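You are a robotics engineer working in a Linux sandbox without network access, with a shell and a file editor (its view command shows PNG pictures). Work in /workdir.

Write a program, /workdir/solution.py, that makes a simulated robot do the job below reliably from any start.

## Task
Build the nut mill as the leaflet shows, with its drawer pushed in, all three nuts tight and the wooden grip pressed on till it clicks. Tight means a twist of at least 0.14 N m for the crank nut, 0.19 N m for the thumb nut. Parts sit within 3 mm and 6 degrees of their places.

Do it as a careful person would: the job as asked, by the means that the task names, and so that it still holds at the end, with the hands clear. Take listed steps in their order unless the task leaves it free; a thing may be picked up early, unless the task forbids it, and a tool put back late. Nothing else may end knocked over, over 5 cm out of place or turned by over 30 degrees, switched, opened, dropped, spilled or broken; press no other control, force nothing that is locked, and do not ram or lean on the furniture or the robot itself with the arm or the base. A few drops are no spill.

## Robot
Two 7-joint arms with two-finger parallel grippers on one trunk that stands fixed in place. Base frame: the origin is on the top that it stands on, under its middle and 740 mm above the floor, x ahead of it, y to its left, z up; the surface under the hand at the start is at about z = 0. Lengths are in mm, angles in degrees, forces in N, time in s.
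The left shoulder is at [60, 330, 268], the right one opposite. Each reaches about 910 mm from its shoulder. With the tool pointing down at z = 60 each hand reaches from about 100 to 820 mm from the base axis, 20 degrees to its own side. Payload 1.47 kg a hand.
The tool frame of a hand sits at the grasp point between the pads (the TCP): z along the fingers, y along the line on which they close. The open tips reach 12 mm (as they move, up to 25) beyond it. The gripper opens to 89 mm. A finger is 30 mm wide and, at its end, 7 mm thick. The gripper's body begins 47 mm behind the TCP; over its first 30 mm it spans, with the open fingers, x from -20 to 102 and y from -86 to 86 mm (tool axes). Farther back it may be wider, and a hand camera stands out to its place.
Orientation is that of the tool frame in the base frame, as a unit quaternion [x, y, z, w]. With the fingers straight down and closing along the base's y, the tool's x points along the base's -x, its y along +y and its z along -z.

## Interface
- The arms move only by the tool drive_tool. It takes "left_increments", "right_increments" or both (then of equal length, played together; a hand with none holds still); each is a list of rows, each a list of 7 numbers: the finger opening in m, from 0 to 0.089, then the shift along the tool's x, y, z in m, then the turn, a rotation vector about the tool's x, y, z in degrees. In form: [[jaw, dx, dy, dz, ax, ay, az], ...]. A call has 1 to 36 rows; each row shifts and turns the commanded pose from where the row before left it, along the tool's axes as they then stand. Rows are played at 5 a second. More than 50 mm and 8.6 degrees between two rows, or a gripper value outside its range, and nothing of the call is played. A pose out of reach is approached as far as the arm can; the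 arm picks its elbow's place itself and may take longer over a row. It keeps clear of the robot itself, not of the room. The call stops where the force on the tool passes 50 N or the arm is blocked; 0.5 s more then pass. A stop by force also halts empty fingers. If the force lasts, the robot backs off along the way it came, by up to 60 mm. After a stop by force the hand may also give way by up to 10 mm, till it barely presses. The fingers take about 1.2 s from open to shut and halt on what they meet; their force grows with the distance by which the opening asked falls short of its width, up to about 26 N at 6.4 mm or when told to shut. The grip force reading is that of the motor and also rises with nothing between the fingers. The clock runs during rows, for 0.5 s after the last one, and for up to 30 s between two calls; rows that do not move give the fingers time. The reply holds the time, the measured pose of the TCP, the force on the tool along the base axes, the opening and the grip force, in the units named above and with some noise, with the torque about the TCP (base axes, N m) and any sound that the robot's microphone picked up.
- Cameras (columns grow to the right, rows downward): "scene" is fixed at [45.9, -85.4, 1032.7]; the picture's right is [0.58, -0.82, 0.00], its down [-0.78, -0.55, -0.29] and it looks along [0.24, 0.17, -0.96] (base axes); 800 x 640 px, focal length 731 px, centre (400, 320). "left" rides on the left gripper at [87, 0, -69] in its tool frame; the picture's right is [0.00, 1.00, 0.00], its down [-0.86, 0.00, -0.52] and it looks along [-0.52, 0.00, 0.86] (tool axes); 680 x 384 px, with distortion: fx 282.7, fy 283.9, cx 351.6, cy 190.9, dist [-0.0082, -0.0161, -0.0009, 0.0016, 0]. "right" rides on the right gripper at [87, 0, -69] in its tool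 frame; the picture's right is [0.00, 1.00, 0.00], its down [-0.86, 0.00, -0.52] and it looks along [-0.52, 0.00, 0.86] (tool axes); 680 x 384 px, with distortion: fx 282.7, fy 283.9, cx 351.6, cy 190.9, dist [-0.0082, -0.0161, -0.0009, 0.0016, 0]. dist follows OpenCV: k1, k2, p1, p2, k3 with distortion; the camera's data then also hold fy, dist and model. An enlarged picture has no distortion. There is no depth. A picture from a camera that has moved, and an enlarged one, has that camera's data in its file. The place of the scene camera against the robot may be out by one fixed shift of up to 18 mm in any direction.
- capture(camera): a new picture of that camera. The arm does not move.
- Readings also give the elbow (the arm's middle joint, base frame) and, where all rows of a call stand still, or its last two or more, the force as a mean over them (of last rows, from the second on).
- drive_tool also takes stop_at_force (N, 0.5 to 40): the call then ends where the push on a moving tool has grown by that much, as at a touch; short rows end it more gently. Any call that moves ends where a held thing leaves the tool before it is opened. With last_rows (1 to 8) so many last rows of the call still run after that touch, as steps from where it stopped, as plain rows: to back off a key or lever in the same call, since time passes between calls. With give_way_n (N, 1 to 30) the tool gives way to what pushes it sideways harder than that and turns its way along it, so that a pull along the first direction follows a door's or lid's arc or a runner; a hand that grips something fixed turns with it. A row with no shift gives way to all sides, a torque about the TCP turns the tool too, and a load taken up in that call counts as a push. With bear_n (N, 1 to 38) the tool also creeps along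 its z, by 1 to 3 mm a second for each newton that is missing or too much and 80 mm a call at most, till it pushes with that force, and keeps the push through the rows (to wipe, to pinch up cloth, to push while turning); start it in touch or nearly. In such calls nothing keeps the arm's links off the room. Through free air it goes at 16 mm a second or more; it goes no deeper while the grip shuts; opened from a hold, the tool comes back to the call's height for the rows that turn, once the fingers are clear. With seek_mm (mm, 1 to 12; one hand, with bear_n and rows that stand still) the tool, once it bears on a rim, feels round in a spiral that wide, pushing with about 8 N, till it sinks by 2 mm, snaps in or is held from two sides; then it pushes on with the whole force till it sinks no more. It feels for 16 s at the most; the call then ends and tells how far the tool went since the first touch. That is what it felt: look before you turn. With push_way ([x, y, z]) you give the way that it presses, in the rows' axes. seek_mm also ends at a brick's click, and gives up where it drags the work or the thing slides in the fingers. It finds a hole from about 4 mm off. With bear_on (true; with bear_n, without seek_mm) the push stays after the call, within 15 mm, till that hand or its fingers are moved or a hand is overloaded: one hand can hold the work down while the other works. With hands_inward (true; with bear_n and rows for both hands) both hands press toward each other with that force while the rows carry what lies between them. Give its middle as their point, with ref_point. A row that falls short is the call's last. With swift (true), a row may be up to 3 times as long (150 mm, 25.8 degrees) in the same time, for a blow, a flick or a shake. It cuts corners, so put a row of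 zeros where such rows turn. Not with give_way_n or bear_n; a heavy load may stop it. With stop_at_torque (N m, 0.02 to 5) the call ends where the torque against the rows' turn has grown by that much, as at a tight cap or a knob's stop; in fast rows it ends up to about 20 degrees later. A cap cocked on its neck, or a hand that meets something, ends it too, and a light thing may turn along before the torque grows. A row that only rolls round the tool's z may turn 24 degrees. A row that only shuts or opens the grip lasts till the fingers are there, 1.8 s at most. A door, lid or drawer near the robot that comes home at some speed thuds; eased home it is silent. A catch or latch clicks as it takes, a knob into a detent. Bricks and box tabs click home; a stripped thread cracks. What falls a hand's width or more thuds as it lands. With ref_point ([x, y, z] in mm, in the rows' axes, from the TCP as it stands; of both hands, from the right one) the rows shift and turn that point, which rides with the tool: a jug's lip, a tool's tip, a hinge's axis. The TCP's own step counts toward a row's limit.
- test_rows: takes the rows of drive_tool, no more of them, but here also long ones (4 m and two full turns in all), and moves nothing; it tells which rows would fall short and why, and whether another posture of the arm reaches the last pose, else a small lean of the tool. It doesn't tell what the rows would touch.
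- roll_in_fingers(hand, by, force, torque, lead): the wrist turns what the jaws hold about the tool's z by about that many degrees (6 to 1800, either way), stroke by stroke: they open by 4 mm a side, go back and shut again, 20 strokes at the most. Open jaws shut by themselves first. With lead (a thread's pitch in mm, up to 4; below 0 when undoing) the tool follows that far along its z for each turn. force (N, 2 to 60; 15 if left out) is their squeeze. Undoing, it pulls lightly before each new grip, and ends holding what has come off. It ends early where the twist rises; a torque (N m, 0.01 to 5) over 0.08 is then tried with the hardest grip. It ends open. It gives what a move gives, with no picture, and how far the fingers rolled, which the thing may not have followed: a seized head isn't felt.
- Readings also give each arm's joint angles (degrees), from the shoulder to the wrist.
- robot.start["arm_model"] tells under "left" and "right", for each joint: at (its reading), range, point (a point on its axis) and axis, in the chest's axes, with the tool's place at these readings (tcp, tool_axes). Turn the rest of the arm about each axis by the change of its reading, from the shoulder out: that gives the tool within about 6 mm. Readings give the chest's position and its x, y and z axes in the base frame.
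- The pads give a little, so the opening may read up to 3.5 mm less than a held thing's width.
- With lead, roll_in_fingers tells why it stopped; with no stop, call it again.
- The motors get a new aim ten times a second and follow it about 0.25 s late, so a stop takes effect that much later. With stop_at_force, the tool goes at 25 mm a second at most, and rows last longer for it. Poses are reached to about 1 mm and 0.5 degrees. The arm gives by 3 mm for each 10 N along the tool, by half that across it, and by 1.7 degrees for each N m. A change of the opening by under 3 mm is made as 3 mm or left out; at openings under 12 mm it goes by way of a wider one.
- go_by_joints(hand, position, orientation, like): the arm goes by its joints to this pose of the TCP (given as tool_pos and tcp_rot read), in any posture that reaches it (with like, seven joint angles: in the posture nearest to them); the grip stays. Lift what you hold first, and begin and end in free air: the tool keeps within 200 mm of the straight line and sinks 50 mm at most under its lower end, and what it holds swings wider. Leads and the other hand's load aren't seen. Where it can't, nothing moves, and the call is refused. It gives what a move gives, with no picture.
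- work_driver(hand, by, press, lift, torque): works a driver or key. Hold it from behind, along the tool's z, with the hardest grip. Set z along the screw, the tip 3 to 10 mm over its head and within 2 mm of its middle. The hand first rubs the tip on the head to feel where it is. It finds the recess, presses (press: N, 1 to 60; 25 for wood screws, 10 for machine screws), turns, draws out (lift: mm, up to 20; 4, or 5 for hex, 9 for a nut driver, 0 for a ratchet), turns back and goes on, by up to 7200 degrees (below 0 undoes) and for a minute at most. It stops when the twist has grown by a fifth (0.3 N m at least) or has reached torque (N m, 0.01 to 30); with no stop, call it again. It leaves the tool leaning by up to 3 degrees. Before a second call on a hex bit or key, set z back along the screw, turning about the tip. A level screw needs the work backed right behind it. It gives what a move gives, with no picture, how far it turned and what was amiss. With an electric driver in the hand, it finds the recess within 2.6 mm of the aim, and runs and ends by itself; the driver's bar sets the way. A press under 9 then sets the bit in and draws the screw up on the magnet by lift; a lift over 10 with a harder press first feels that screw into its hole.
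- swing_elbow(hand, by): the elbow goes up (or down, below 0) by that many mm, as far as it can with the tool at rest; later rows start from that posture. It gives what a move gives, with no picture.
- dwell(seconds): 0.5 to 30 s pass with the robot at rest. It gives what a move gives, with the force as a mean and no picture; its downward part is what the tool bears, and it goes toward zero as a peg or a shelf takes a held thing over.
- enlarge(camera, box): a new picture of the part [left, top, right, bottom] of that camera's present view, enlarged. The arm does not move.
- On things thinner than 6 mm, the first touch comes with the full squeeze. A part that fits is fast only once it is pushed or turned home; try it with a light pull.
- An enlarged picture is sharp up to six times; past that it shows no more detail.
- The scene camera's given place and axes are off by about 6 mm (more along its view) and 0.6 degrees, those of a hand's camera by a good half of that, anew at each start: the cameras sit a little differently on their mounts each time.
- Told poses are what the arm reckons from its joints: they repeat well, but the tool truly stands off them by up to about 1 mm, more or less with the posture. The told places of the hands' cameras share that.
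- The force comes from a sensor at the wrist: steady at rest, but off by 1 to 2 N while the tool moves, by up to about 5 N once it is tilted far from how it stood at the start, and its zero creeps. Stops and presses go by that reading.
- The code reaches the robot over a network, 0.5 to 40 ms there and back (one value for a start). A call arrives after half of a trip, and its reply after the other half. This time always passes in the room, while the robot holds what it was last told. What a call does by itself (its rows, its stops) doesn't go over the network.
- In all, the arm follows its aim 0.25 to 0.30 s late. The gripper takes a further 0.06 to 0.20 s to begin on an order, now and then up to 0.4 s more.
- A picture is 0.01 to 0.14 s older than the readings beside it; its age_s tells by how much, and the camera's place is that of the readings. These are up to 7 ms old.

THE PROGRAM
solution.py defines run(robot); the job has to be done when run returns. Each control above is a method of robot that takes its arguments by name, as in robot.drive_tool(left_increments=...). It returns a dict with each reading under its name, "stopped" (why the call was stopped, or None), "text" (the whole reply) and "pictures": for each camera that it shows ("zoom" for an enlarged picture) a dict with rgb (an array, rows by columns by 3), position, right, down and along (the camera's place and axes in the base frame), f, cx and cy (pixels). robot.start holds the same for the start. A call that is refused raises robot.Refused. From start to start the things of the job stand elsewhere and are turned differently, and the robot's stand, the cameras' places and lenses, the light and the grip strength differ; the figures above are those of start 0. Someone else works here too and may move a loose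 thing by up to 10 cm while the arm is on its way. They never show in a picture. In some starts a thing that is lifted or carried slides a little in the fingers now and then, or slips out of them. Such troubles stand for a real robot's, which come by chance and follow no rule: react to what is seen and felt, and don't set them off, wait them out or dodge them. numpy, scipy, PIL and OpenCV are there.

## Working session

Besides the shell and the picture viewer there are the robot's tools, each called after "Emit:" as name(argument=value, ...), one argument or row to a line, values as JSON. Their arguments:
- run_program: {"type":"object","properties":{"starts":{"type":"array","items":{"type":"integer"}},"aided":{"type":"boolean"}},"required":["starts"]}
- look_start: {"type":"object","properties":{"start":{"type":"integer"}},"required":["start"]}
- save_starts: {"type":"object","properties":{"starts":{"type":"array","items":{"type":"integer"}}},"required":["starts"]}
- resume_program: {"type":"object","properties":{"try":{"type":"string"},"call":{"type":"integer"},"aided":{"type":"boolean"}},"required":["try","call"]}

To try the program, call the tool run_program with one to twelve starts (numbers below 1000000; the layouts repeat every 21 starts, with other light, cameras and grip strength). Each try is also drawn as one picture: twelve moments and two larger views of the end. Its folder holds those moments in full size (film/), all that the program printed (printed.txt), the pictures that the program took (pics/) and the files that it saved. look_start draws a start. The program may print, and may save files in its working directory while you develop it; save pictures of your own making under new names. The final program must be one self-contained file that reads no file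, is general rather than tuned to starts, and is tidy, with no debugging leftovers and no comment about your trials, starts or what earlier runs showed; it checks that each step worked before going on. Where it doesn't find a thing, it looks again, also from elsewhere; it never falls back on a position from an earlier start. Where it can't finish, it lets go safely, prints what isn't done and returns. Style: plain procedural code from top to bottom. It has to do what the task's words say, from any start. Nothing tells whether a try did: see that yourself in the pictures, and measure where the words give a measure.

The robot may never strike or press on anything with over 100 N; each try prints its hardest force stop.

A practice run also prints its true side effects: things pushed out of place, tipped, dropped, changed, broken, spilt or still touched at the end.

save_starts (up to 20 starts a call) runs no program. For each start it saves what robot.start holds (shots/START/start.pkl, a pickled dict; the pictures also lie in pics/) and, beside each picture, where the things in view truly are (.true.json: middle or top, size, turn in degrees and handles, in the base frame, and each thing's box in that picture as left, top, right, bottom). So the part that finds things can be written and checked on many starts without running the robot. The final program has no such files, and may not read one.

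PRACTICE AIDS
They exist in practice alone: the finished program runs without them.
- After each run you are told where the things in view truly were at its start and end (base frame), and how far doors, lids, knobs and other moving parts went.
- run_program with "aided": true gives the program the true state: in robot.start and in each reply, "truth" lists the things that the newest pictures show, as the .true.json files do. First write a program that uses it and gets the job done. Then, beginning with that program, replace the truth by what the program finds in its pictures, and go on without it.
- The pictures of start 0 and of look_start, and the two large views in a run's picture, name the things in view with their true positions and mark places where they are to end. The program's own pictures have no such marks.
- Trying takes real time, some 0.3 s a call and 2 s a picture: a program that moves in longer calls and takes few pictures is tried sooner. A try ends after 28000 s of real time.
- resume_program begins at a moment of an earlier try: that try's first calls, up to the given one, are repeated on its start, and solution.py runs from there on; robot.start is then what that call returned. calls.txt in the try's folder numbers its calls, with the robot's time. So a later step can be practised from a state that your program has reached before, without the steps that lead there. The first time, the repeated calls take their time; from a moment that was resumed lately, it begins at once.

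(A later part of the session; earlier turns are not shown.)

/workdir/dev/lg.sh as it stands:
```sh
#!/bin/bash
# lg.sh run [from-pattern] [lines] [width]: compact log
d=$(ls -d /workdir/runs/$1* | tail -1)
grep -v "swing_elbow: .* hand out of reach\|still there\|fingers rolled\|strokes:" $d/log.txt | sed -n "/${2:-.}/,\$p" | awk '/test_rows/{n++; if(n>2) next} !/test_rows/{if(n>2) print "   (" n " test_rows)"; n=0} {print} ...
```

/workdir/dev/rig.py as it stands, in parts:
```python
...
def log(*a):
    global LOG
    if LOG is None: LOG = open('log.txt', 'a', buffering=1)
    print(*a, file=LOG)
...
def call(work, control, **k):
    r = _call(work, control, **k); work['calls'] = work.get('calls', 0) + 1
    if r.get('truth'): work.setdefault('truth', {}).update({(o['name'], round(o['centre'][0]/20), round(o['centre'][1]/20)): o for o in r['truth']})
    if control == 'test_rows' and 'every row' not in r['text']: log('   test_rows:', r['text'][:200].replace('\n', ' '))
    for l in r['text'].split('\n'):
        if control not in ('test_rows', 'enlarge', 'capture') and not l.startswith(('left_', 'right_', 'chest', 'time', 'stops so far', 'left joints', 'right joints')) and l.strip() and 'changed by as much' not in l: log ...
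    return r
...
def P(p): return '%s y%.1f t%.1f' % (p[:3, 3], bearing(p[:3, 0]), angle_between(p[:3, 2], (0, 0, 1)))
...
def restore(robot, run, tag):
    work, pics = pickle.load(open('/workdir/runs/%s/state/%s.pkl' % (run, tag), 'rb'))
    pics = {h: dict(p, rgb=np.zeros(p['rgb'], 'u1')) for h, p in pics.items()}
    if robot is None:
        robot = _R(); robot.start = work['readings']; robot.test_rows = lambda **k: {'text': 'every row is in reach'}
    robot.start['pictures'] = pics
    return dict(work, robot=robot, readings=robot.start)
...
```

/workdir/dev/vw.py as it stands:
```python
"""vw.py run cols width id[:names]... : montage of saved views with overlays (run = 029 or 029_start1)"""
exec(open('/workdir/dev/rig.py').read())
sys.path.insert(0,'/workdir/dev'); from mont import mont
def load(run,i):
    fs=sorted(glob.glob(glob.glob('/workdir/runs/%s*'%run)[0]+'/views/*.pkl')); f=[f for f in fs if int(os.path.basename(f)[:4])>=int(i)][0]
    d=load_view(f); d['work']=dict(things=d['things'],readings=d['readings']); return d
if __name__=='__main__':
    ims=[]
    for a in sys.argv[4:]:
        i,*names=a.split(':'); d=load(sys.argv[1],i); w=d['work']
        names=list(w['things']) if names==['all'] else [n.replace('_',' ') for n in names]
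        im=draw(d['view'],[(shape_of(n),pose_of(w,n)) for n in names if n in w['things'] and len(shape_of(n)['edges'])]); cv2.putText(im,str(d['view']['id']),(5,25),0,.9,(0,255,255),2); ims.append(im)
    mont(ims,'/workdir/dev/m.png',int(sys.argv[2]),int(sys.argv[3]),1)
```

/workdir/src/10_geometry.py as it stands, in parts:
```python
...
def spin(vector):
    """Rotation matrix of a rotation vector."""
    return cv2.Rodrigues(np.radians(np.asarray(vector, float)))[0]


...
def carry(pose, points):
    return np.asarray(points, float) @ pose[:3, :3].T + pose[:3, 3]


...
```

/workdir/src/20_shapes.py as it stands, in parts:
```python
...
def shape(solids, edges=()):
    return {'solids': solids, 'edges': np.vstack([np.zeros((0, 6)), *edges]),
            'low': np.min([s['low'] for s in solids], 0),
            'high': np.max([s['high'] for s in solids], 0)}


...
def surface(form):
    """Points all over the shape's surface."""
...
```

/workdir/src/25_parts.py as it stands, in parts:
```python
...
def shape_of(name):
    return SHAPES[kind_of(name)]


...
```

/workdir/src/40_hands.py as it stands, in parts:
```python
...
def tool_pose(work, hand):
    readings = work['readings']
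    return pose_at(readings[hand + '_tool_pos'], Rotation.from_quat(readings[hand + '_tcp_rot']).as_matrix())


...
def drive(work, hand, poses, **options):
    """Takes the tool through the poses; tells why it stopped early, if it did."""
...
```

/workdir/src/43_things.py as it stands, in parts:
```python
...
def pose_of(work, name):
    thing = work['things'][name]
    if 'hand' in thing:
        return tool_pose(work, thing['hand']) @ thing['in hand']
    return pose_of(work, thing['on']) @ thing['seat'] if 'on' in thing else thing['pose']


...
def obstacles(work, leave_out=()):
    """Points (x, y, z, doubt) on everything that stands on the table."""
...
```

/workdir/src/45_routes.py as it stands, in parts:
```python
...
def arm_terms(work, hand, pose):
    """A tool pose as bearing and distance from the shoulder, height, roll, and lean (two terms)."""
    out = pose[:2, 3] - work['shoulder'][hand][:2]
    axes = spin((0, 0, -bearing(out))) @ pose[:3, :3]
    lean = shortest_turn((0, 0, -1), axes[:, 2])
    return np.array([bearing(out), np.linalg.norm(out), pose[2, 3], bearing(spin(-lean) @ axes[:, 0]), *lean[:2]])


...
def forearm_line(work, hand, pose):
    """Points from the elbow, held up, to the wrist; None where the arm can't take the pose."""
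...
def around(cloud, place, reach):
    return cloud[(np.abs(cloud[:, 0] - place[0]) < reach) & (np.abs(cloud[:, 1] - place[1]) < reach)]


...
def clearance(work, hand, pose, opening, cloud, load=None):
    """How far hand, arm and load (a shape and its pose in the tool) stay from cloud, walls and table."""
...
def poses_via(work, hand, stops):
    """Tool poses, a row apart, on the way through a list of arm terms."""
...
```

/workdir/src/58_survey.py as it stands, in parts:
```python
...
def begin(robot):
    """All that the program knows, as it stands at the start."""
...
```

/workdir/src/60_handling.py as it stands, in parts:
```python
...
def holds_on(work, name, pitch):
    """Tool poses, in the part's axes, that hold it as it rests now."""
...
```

```bash
cd /workdir; sed -i 's|^d=.*|d=$(ls -d /workdir/runs/$1 \| tail -1)|; s/grep -v "swing_elbow: .\* hand out of reach/grep -v "head pan\\|swing_elbow: .* hand out of reach/' dev/lg.sh; cat dev/lg.sh | head -4; dev/lg.sh 029_start1 "STEP fitting the crank" 40; python dev/vw.py 029_start10 3 660 270:drawer 276:drawer 348:body:drawer 466:body:drawer 340:drawer 280:drawer
```

```text
#!/bin/bash
# lg.sh run [from-pattern] [lines] [width]: compact log
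d=$(ls -d /workdir/runs/$1 | tail -1)
grep -v "head pan\|swing_elbow: .* hand out of reach\|still there\|fingers rolled\|strokes:" $d/log.txt | sed -n "/${2:-.}/,\$p" | awk '/test_rows/{n++; if(n>2) next} !/test_rows/{if(n>2) print "   (" n " test_rows)"; n=0} {print}' | sed -e 's/left hand would fall short: row[0-9, ]*//' -e 's/the commanded pose is now the measured one//' -e 's/ cpu[0-9]*//' -e 's/\[ */[/g' -e 's/  */ /g' -e 's/-0\.0*\([] ]\)/0\1/g' -e 's/\b0\.\([] ]\)/0\1/g' | head -${3:-100} | cut -c1-${4:-170}
STEP fitting the crank 785
MISHAP no hand can take the crank
 #844 drive_tool: the left forearm leant on something, up to 62 N
 #844 drive_tool: hardest press of base, trunk or arm so far: 60 N
 #844 drive_tool: stopped in row 5 (left hand): the arm was blocked (forearm on something outside); 
MISHAP the left hand did not get through (stopped in row 5 (left hand): the arm was blocked (forearm on something outside); )
 #846 drive_tool: hardest press of base, trunk or arm so far: 60 N
 #847 drive_tool: hardest press of base, trunk or arm so far: 60 N
 #849 drive_tool: hardest press of base, trunk or arm so far: 60 N
 #856 drive_tool: hardest press of base, trunk or arm so far: 60 N
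 #863 swing_elbow: hardest press of base, trunk or arm so far: 60 N
 #864 drive_tool: hardest press of base, trunk or arm so far: 60 N
 #871 drive_tool: hardest press of base, trunk or arm so far: 60 N
 #878 drive_tool: hardest press of base, trunk or arm so far: 60 N
 #885 drive_tool: hardest press of base, trunk or arm so far: 60 N
 #892 drive_tool: hardest press of base, trunk or arm so far: 60 N
 #893 drive_tool: hardest press of base, trunk or arm so far: 60 N
 #895 drive_tool: hardest press of base, trunk or arm so far: 60 N
 #902 drive_tool: hardest press of base, trunk or arm so far: 60 N
 #909 drive_tool: hardest press of base, trunk or arm so far: 60 N
 #916 swing_elbow: hardest press of base, trunk or arm so far: 60 N
 #917 drive_tool: hardest press of base, trunk or arm so far: 60 N
 #924 drive_tool: hardest press of base, trunk or arm so far: 60 N
STEP fitting the crank 924
MISHAP no hand can take the crank
 #925 drive_tool: hardest press of base, trunk or arm so far: 60 N
 #927 drive_tool: hardest press of base, trunk or arm so far: 60 N
 #934 drive_tool: hardest press of base, trunk or arm so far: 60 N
 #941 swing_elbow: hardest press of base, trunk or arm so far: 60 N
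 #942 drive_tool: hardest press of base, trunk or arm so far: 60 N
 #949 swing_elbow: hardest press of base, trunk or arm so far: 60 N
 #950 drive_tool: hardest press of base, trunk or arm so far: 60 N
 #957 drive_tool: hardest press of base, trunk or arm so far: 60 N
 #964 drive_tool: hardest press of base, trunk or arm so far: 60 N
 #971 drive_tool: hardest press of base, trunk or arm so far: 60 N
 #972 drive_tool: hardest press of base, trunk or arm so far: 60 N
 #974 drive_tool: hardest press of base, trunk or arm so far: 60 N
 #981 drive_tool: hardest press of base, trunk or arm so far: 60 N
 #988 swing_elbow: hardest press of base, trunk or arm so far: 60 N
 #989 drive_tool: hardest press of base, trunk or arm so far: 60 N
```

View /workdir/dev/m.png

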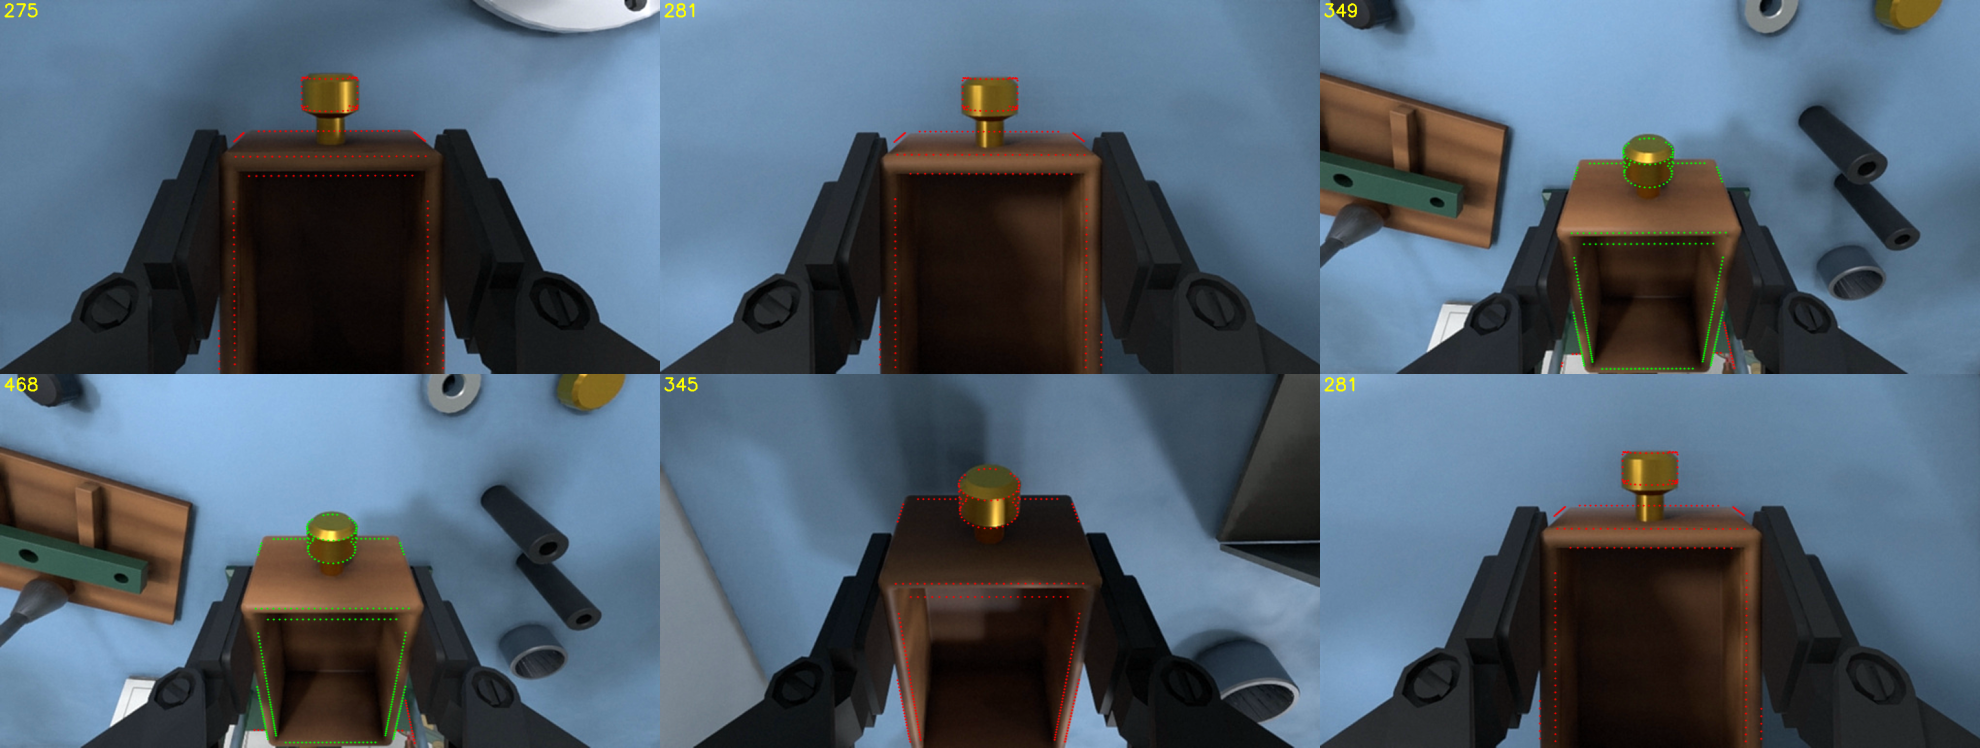

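```bash
cd /workdir; sed -i 's/grep -v "head pan/grep -v "so far\\|head pan/' dev/lg.sh; sed -n 838,848p runs/029_start1/calls.txt | cut -c1-250; dev/lg.sh 029_start8 "set down drawer" 50; python dev/vw.py 029_start1 2 900 13:all 50:all 36:all 29:all
```

```text
838 1103.7 s enlarge
839 1103.8 s enlarge
840 1103.8 s enlarge
841 1103.9 s enlarge
842 1103.9 s enlarge
843 1104.0 s test_rows
844 1106.3 s drive_tool
845 1106.4 s test_rows
846 1109.1 s drive_tool
847 1110.1 s drive_tool
848 1110.2 s test_rows
#127 set down drawer short 3.4 t130 [436.1 330.4 37. ] h0 F [-0.1, 0.1, -0.1] op 54.7
 held drawer [0 0 0] [0 0 -0.1] 0.41 [-3.9 -0.5 2.3] [-0.1 -2.5 -0.6] 0.35
#133 set down drawer short 3.5 t136 [451.4 411. 37. ] h0 F [-0.3, 0.7, 0.8] op 54.7
 held drawer [0 0.1 -0.1] [0 -0.1 0 ] 0.42 [-3.5 -0.4 3.8] [-0.7 -3.5 -0.3] 0.40
#139 set down drawer short 3.6 t147 [174.5 76.7 37.1] h-60 F [0.0, 0.2, 0.9] op 54.7
 held drawer [0 0 0] [0 0 0] 0.44 [-4.8 -0.5 3. ] [-0.2 -3. -0.2] 0.31
#145 set down drawer short 4.0 t153 [199. 121.1 37.4] h-60 F [-0.2, 0.1, 0.9] op 54.7
 #148 drive_tool: the left forearm leant on something, up to 25 N
 #148 drive_tool: stopped in row 5 (left hand): the arm was blocked (forearm on something outside); 
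MISHAP the left hand did not get through (stopped in row 5 (left hand): the arm was blocked (forearm on something outside); )
 #150 drive_tool: the left forearm leant on something, up to 42 N
 #150 drive_tool: stopped in row 3 (left hand): the arm was blocked; 
MISHAP the left hand did not get through (stopped in row 3 (left hand): the arm was blocked; )
 #151 drive_tool: the left forearm leant on something, up to 56 N
 #151 drive_tool: stopped in row 18 (left hand): the arm was blocked (forearm on something outside); 
 held drawer [0 0 0.1] [0 0.1 0 ] 0.48 [-0.7 -0.1 0.6] [-0.1 -0.1 0 ] 0.46
 held drawer [0.1 0 0.2] [0 0.2 0 ] 0.39 [-3.7 -0.4 2.2] [-0.2 -2.2 -0.5] 0.39
#157 set down drawer short 3.5 t171 [437.1 330.6 37.1] h0 F [-0.4, -0.1, 0.7] op 54.7
 held drawer [-0.1 0 -0.1] [0 0 0] 0.40 [-3.9 -0.3 2. ] [-0.2 -2.6 -0.7] 0.36
#163 set down drawer short 3.5 t177 [452.2 410.4 37. ] h-0 F [-0.4, -0.1, 0.7] op 54.7
 held drawer [0 0.1 -0.1] [0 -0.2 0 ] 0.41 [-4.6 -0.6 3.5] [-0.2 -2.5 -0.1] 0.41
#169 set down drawer short 3.7 t188 [174.9 76. 37.1] h-60 F [0.1, 0.0, 0.8] op 54.7
 held drawer [0.1 0 0.1] [0 0.1 0.1] 0.42 [-3.9 -0.7 4.2] [-0.2 -3.5 -0.2] 0.43
#175 set down drawer short 3.7 t195 [199.5 121.3 37.2] h-60 F [-0.4, -0.4, 0.9] op 54.7
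 held drawer [-0.1 -0.1 0.1] [0 0.2 0.1] 0.40 [-3.7 -0.3 2.2] [-0.7 -2.3 -0.6] 0.39
#181 set down drawer short 3.5 t206 [481.9 305.5 37. ] h0 F [-0.2, 0.0, 0.7] op 54.7
 held drawer [0 0 0] [0 0 -0.1] 0.40 [0.2 -0.1 -0.1] [0.1 0 -0.1] 0.40
#187 set down drawer short 3.6 t213 [386.7 315.6 37.1] h0 F [0.0, 0.0, 0.7] op 54.7
 held drawer [0 0 0] [0 0 0] 0.39 [-3.9 -0.2 2.2] [-0.6 -2.5 -0.5] 0.37
#193 set down drawer short 3.4 t220 [512. 266.3 36.9] h0 F [0.3, -0.1, 0.4] op 54.7
MISHAP there is no place to set the drawer down
 #245 drive_tool: heard: thud
STEP setting the drawer in 275
 plan [] to [347. 58.5 0 ] y-20.1 t0.0 blockers []
 measure body [346.3 57.6 0 ] y-20.2 t0.0 moved [-0.7 -0.9 0 ] -0.2 score ['0.55']
 held drawer [0 0 0] [0 0 0] 0.03 [-13.6 0.1 -15.7] [0.2 -24.1 -0.1] 0.21
#286 drawer short 0 t287 [317.2 -23. 40.1] h-110 F [-0.2, -0.4, 0.4] op 88.7
CHECKPOINT step1 call 288
STEP pushing the drawer home 288
#292 pushed [0.4 -86.8 46.3] y-89.9 t179.9 t298 [316.6 -24. 46.3] h-110 F [-0.2, -0.3, 0.3] op 0.0
 measure body [346.3 57.3 0 ] y-19.9 t0.0 moved [0 -0.3 0 ] 0.4 score ['0.46']
 measure drawer [337.6 42.3 10. ] y-19.9 t0.0 moved [-2.1 3.3 0 ] 0.0 score ['0.09']
MISHAP the drawer is not where it was
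STEP pushing the drawer home 379
#383 pushed [0.4 -85.6 46.5] y-90.2 t179.8 t372 [317.8 -22. 46.5] h-110 F [0.2, -0.1, 0.2] op 0.0
 measure body [346.3 57.3 0 ] y-20.2 t0.0 moved [-0.5 -1.2 0 ] -0.2 score ['0.46']
 measure drawer [338.6 42.1 10. ] y-20.2 t0.0 moved [-1. 3.1 0 ] 0.0 score ['0.11']
MISHAP the drawer is not where it was
STEP pushing the drawer home 468
#472 pushed [0.7 -85.6 46.1] y-90.0 t179.9 t442 [318.2 -22.4 46.1] h-110 F [0.1, -0.3, 0.4] op 0.0
```

View /workdir/runs/029_start1/film.png

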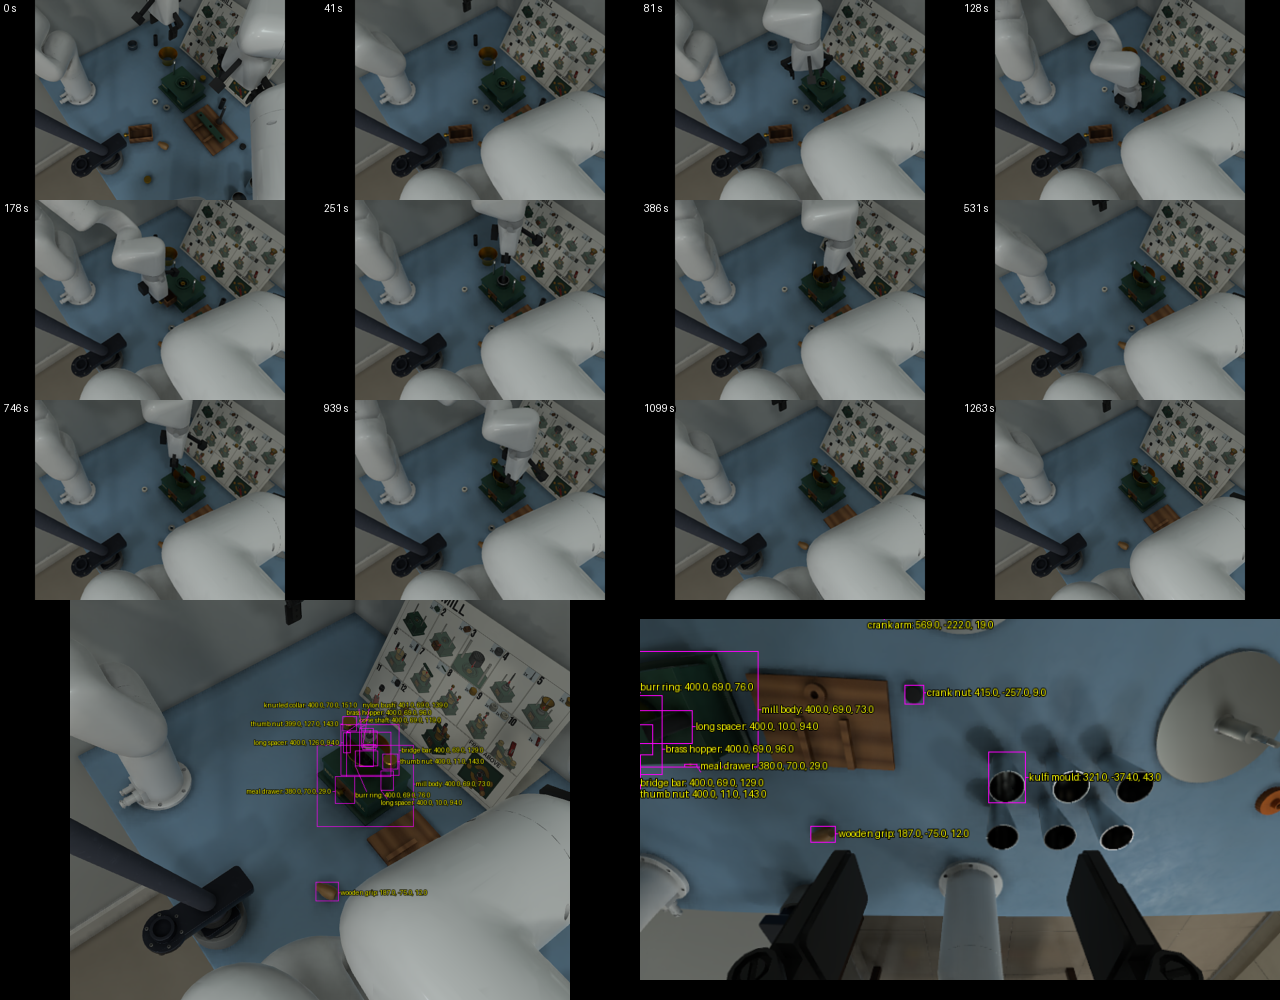

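```bash
cd /workdir; cat > solution.py <<'E'
exec(open('/workdir/dev/rig.py').read())
def run(robot):
    work=begin(robot); L='left'; work['table']=np.array([(-50,-1000),(750,900)])
    drive(work,'right',poses_via(work,'right',[arm_terms(work,'right',tool_pose(work,'right')),np.array([-20,400,300,0,0,0])]))
    call(work,'swing_elbow',hand=L,by=300)
    def go(t,swing=True):
        if swing: call(work,'swing_elbow',hand=L,by=300)
        r=poses_via(work,L,[arm_terms(work,L,tool_pose(work,L)),np.array(t,float)])
        out=[]
        for i in range(0,len(r),5):
            s=drive(work,L,r[i:i+5]); f=forearm_line(work,L,tool_pose(work,L)); e=np.array(work['readings']['left_elbow'])
            b=arm_terms(work,L,tool_pose(work,L))[0]
            out.append('%d'%((spin((0,0,-b))@(e-f[0]))[1]) if f is not None else 'x')
        log(t,' '.join(out),np.array(work['readings']['left_joint angles']),e,f is not None and f[0],s)
    for rad,z in ((400,300),(250,300),(250,190),(550,300)):
        go((-30,rad,z,0,0,0)); go((-30,rad,z,150,0,0)); go((-30,rad,z,-150,0,0)); go((-30,rad,z,0,0,0))
    go((-30,420,300,0,0,0)); go((-30,420,300,0,0,-50)); go((0,420,300,0,0,-50)); go((0,420,300,30,0,-50)); go((0,420,300,0,25,-45)); go((0,420,300,0,-25,-45)); go((0,420,300,0,0,0))
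    go((-60,420,300,0,0,0)); go((20,420,300,0,0,0));go((-60,250,200,0,0,0)); go((20,250,200,0,0,0)); go((-60,250,200,0,0,0))
    go((-30,400,300,0,0,0)); go((-30,400,300,0,30,0)); go((-30,400,300,0,-30,0)); go((-30,400,300,0,0,0))
    print(robot.start['arm_model']['left'])
E
```

```text
(no output)
```

Emit:
run_program(
  starts=[10],
  aided=true,
)

```text
start 10: the program ran to its end; ended at 206 s after 145 calls; force stops 0; side effects: none; picture: runs/030_start10/film.png
truly, at the start (base frame, mm): mill body middle [451.0, 245.0, 73.0], turned -82.0 degrees; meal drawer middle [136.0, 474.0, 19.0], turned 9.0 degrees; burr ring middle [453.0, 432.0, 12.0], turned 79.0 degrees; cone shaft middle [428.0, 26.0, 73.0], turned -102.0 degrees; brass hopper middle [326.0, 568.0, 26.0], turned 12.0 degrees; bridge bar middle [384.0, 36.0, 23.0], turned -102.0 degrees; nylon bush middle [166.0, 93.0, 5.0], turned 10.0 degrees; knurled collar middle [261.0, 258.0, 8.0], turned 97.0 degrees; crank arm middle [216.0, 25.0, 16.0], turned 142.0 degrees; long spacer middle [345.0, 222.0, 30.0], turned 20.0 degrees; long spacer middle [314.0, 343.0, 30.0], turned -157.0 degrees; wooden grip middle [224.0, 115.0, 12.0], turned 100.0 degrees; crank nut middle [270.0, 165.0, 9.0], turned 154.0 degrees; thumb nut middle [145.0, 174.0, 9.0], turned 145.0 degrees; thumb nut middle [238.0, 358.0, 9.0], turned 164.0 degrees; parts board middle [387.0, 35.0, 9.0], turned -102.0 degrees
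truly, at the end (base frame, mm): mill body middle [451.0, 245.0, 73.0], turned -82.0 degrees; meal drawer middle [136.0, 474.0, 19.0], turned 9.0 degrees; burr ring middle [453.0, 432.0, 12.0], turned 79.0 degrees; cone shaft middle [428.0, 26.0, 73.0], turned -102.0 degrees; brass hopper middle [326.0, 568.0, 26.0], turned 12.0 degrees; bridge bar middle [384.0, 36.0, 23.0], turned -102.0 degrees; nylon bush middle [166.0, 93.0, 5.0], turned 10.0 degrees; knurled collar middle [261.0, 258.0, 8.0], turned 97.0 degrees; crank arm middle [216.0, 25.0, 16.0], turned 142.0 degrees; long spacer middle [345.0, 222.0, 30.0], turned 20.0 degrees; long spacer middle [314.0, 343.0, 30.0], turned -157.0 degrees; wooden grip middle [224.0, 115.0, 12.0], turned 100.0 degrees; crank nut middle [270.0, 165.0, 9.0], turned 154.0 degrees; thumb nut middle [145.0, 174.0, 9.0], turned 145.0 degrees; thumb nut middle [238.0, 358.0, 9.0], turned 164.0 degrees; leaflet middle [647.0, -480.0, 135.0], turned -90.0 degrees
{'at': [-29.39, -17.29, 5.13, 120.6, 1.54, 76.64, 155.2], 'range': [[-175.0, 175.0], [-116.0, 118.0], [-175.0, 175.0], [-3.0, 181.0], [-175.0, 175.0], [-95.0, 178.0], [-175.0, 175.0]], 'point': [[60.0, 330.0, 0.0], [60.0, 330.0, 0.0], [-15.9, 287.3, 279.8], [29.9, 307.7, 295.3], [349.4, 453.3, 291.5], [349.4, 453.3, 291.5], [418.4, 485.3, 194.5]], 'axis': [[0.0, 0.0, -1.0], [-0.4907, 0.8713, 0.0], [0.2589, 0.1458, -0.9548], [-0.4144, 0.9097, 0.0266], [-0.8828, -0.4089, 0.2313], [-0.4202, 0.9074, 0.0003], [0.0003, -0.0002, 1.0]], 'slides': [False, False, False, False, False, False, False], 'tcp': [418.3, 485.3, 44.7], 'tool_axes': [[-1.0, -0.0009, 0.0003], [-0.0009, 1.0, 0.0002], [-0.0003, 0.0002, -1.0]]}
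```

```bash
cd /workdir; dev/lg.sh '030*' . 60 220
```

```text
(-30, 400, 300, 0, 0, 0) -11 -12 -14 -16 -18 -19 [14.9 -15.8 13.1 121. 4. 74.3 -3.3] [27.1 326.1 564. ] [36.4 343.7 564.4] None
(-30, 400, 300, 150, 0, 0) -26 -32 -39 -49 [-4.7 -18.1 30. 120.8 9.4 75. 141.9] [14. 300. 561.2] [36.6 343.7 564.5] None
(-30, 400, 300, -150, 0, 0) -40 -31 -27 -20 -14 -8 -3 2 1 [32.5 -15.1 -1.9 120.8 -1. 74.4 -148.8] [39.1 344.8 565. ] [37.6 343.4 564.5] None
(-30, 400, 300, 0, 0, 0) -2 -7 -13 -19 [15.1 -15.5 13.3 120.6 3.4 74.8 -3.3] [29. 325.9 563.9] [37.9 343.1 564.6] None
(-30, 250, 300, 0, 0, 0) -46 [17.3 -47.2 8.5 142.8 6.6 83.9 -7.1] [-114.1 375.9 504.9] [-93.2 418.1 507.5] None
(-30, 250, 300, 150, 0, 0) -87 -129 -167 -212 [-26.6 -60.6 33.7 140.4 28.7 94.9 113.9] [-135.9 199. 450. ] [-90. 418. 509.5] None
(-30, 250, 300, -150, 0, 0) -17 20 61 101 142 188 225 255 [101.1 -69.6 -37.6 138.8 -35.9 103.2 -103.2] [141. 579.1 409.1] [-91. 417.7 509. ] None
(-30, 250, 300, 0, 0, 0) 25 -14 -49 -95 [4.8 -48.8 16.9 142.2 12.5 85.5 -14.9] [-128.2 330.1 498.9] [-90.5 418.6 509. ] None
(-30, 250, 190, 0, 0, 0) -65 [12.9 -46.3 15.5 159.8 12.3 65.9 -11.4] [-116.2 356.1 507. ] [-86.8 414.4 512.8] None
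(-30, 250, 190, 150, 0, 0) -64 -98 -131 -167 -173 [-13.2 -55.8 37.4 157.9 31.3 74.2 120.4] [-146. 249.1 467.2] [-85.1 414.4 513.8] None
(-30, 250, 190, -150, 0, 0) 7 39 74 106 147 179 219 248 [91.1 -69.9 -48.3 155.9 -44.5 86.7 -106.4] [103.9 591.9 402. ] [-85.3 414.1 513.8] None
(-30, 250, 190, 0, 0, 0) 26 -5 -42 -73 [10.8 -46.6 17.5 159.5 13.9 66.2 -12.5] [-118.1 348.1 506.1] [-85.5 414.7 513.4] None
(-30, 550, 300, 0, 0, 0) -13 14 [17.1 14.7 15.2 87.2 -3.9 78.6 2.6] [173.9 281. 539.1] [166.7 268.6 539.1] None
(-30, 550, 300, 150, 0, 0) 10 7 4 0 [29.2 14.2 0.9 87.3 -0.3 78.5 150.1] [167. 268.9 539. ] [166.4 268.8 539.3] None
(-30, 550, 300, -150, 0, 0) 3 7 10 13 17 21 25 30 [4.4 16.3 30.6 87. -8.5 79. -144.4] [183.2 294. 537. ] [167.3 268.2 538.8] None
(-30, 550, 300, 0, 0, 0) 25 21 16 13 [17.4 14.7 14.7 87.1 -3.8 78.7 2.3] [174.2 280. 538.2] [167. 268.6 539. ] None
(-30, 420, 300, 0, 0, 0) -13 [15.1 -11.7 13.5 117.2 3.1 74.4 -2.4] [47.9 321.1 564.9] [54.8 333.2 565.6] None
(-30, 420, 300, 0, 0, -50) -33 -17 [25.7 -39.4 7.5 162.8 17.6 6.7 -13. ] [-73.9 387. 528. ] [-65.9 402.6 527.7] None
(0, 420, 300, 0, 0, -50) -14 -8 [-2.4 -39.2 4.6 163.3 12.6 5.6 -9.7] [-84. 320. 527.9] [-84.8 328.3 528. ] None
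(0, 420, 300, 30, 0, -50) -27 [-6.7 -39.3 11.3 162.5 24.4 6.6 12.9] [-83.1 303. 528.1] [-84.8 330.5 528. ] None
(0, 420, 300, 0, 25, -45) -157 -173 [-33.2 -47. 41.2 158.5 -1.4 15.8 10.7] [-77.9 197.9 496.9] [-38.3 371.1 545.9] None
(0, 420, 300, 0, -25, -45) 118 195 [37.8 -50.2 -47.5 158.3 -13.8 16.3 0.4] [-76. 484.9 482.8] [-38.9 289.4 545.8] None
(0, 420, 300, 0, 0, 0) -33 -24 [-24.3 -12.3 21.9 117. 4.7 74.6 -4.1] [54. 306.1 565. ] [53.8 330.1 565.6] None
(-60, 420, 300, 0, 0, 0) -36 -58 -70 [4.5 -18.1 48.3 116.8 14. 75.9 -11.7] [-1.1 296. 557.1] [56.9 335.7 565.6] None
(20, 420, 300, 0, 0, 0) -31 -18 -5 0 [-19.9 -11.8 0.1 117.6 -0.2 73.9 0.2] [51.8 327. 565.9] [52.3 327.3 565.6] None
(-60, 250, 200, 0, 0, 0) -19 -53 -92 -118 [29.5 -50.8 26.1 158. 21.5 70.8 -20.5] [-123. 407. 489.9] [-28. 479.3 510. ] None
(20, 250, 200, 0, 0, 0) -7 39 53 [-6.6 -46.4 -12.2 158.6 -9.2 67.1 8.6] [-116.9 320.9 507.2] [-101.3 269.9 510.8] None
(-60, 250, 200, 0, 0, 0) 1 -48 -60 [44.2 -46.7 14. 158.5 10.8 67.5 -10.3] [-75.9 445. 506.1] [-25.6 478.7 511.3] None
(-30, 400, 300, 0, 0, 0) 16 17 [43.3 -15.8 -11.8 121. -3.2 74.4 2.9] [44.8 358.8 563.8] [36.2 343.9 564.4] None
(-30, 400, 300, 0, 30, 0) -1 [44.3 -10.9 1.8 119.6 -28.5 81.6 23.2] [56.1 330.8 566. ] [60.5 329.8 565.7] None
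(-30, 400, 300, 0, -30, 0) 25 28 [43.8 -12.7 -27.4 120.4 23.8 78.8 -19.1] [63.1 361.1 563.8] [60. 330.1 565.7] None
(-30, 400, 300, 0, 0, 0) 18 [43.9 -15.8 -12.5 120.9 -3.1 74.5 3. ] [46.2 358.9 564.1] [36.7 343.5 564.5] None
```

```bash
cd /workdir
python dev/vw.py 029_start1 2 900 13:all 16:all 23:all 30:all; cat > /tmp/a.py <<'E'
exec(open('/workdir/dev/rig.py').read())
work=restore(None,'029_start1','step12'); name='crank'
pose=pose_of(work,name); cloud=obstacles(work,[name]); print(P(pose))
c=around(work['clutter'],pose[:3,3],120); print(len(c), c.min(0), c.max(0))
for hand in HANDS:
  for pitch in PITCHES:
    out=[]
    for hold in holds_on(work,name,pitch):
        t=pose@hold; out.append('%.0f/%.0f(%.0f)'%(clearance(work,hand,t,29,cloud),clearance(work,hand,t,29,work['clutter']),arm_terms(work,hand,t)[3]))
    print(hand,pitch,*out)
E
python /tmp/a.py
```

```text
[ 534.6 -239.     3.3] y24.3 t5.2
1652 [ 485. -355.    0.    4.] [ 650. -225.  128.    4.]
left 0 -inf/-inf(72) -inf/-inf(-108) -inf/-inf(71) -inf/-inf(-109) -inf/-inf(70) -inf/-inf(-110)
left 15 -17/-17(73) -inf/-inf(-108) -inf/-inf(72) -inf/-inf(-109) -inf/-inf(71) -inf/-inf(-110)
left -15 -inf/-inf(72) -17/-17(-107) -inf/-inf(71) -inf/-inf(-108) -inf/-inf(70) -inf/-inf(-109)
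left 30 -18/-18(74) -inf/-inf(-109) -17/-17(73) -inf/-inf(-110) -12/-12(72) -inf/-inf(-111)
left -30 -inf/-inf(71) -18/-18(-106) -inf/-inf(70) -17/-17(-107) -inf/-inf(69) -12/-12(-108)
left 45 -17/-17(75) -inf/-inf(-110) -17/-17(74) -inf/-inf(-111) -18/-18(73) -inf/-inf(-112)
left 60 -inf/-inf(76) -inf/-inf(-111) -inf/-inf(75) -inf/-inf(-112) -inf/-inf(74) -inf/-inf(-113)
right 0 -12/-12(12) -12/-12(-168) -11/-11(12) -11/-11(-168) -10/-10(12) -10/-10(-168)
right 15 -17/-17(13) -12/-10(-168) -12/-12(13) -25/-10(-169) -10/-10(12) -35/-8(-169)
right -15 -12/-10(12) -17/-17(-167) -25/-10(11) -12/-12(-167) -35/-8(11) -10/-10(-168)
right 30 -18/-18(14) -40/-10(-169) -17/-17(13) -46/-18(-169) -12/-12(13) -58/-31(-170)
right -30 -40/-10(11) -18/-18(-166) -46/-18(11) -17/-17(-167) -58/-31(10) -12/-12(-167)
right 45 -17/-17(15) -inf/-inf(-170) -17/-17(14) -inf/-inf(-170) -18/-18(14) -inf/-inf(-170)
right 60 -32/-32(16) -inf/-inf(-171) -28/-28(15) -inf/-inf(-171) -22/-22(15) -inf/-inf(-171)
```

View /workdir/dev/m.png

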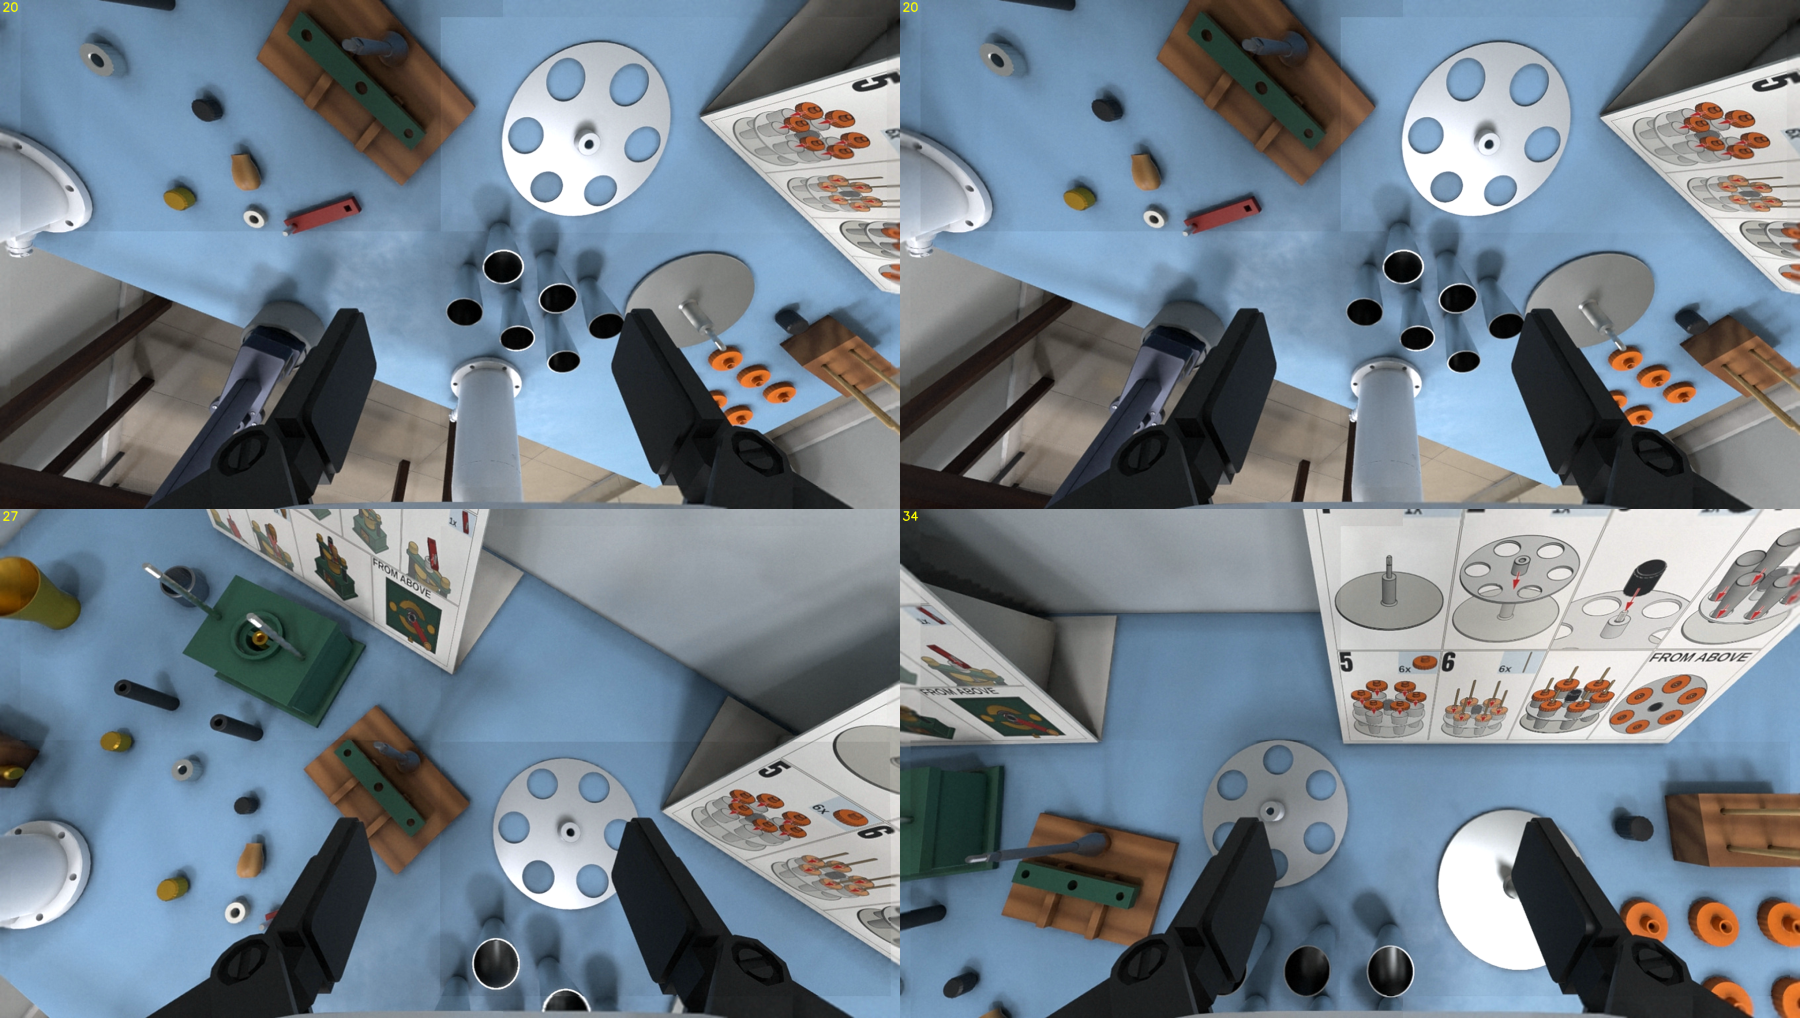

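```bash
cd /workdir; sed -i "s|glob.glob('/workdir/runs/%s\*'%run)\[0\]|sorted(glob.glob('/workdir/runs/%s*'%run))[0]|" dev/vw.py; python dev/vw.py 029_start1 2 800 23 30; cat > dev/hm.py <<'E'
"""hm.py run tag: height map with things"""
exec(open('/workdir/dev/rig.py').read())
work=restore(None,sys.argv[1],sys.argv[2]); lo,hi=work['table']; lo=np.maximum(lo,(-100,-700)); hi=np.minimum(hi,(800,900))
im=np.full((int(hi[0]-lo[0]),int(hi[1]-lo[1]),3),255,'u1')
def dot(c,col):
    for p in c[np.argsort(c[:,2])]: cv2.circle(im,(int(hi[1]-p[1]),int(hi[0]-p[0])),2,col(p[2]),-1)
dot(work['clutter'],lambda z:(int(max(0,200-2*z)),int(max(0,200-2*z)),255))
for n in work['things']:
    if 'hand' in work['things'][n]: continue
    p=pose_of(work,n); dot(carry(p,surface(shape_of(n))),lambda z:(int(max(0,200-z)),160,0)); cv2.putText(im,n,(int(hi[1]-p[1,3]),int(hi[0]-p[0,3])),0,.4,(0,0,0),1)
cv2.imwrite('/workdir/dev/m0.png',im)
E
python dev/hm.py 029_start1 step1; python - <<'E'
import cv2,numpy as np
a=cv2.imread('/workdir/dev/m.png');b=cv2.imread('/workdir/dev/m0.png'); b=cv2.resize(b,None,fx=.8,fy=.8)
b=np.pad(b,((0,0),(0,a.shape[1]-b.shape[1]),(0,0))); cv2.imwrite('/workdir/dev/m.png',np.vstack([a,b]))
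E
```

```text
(no output)
```

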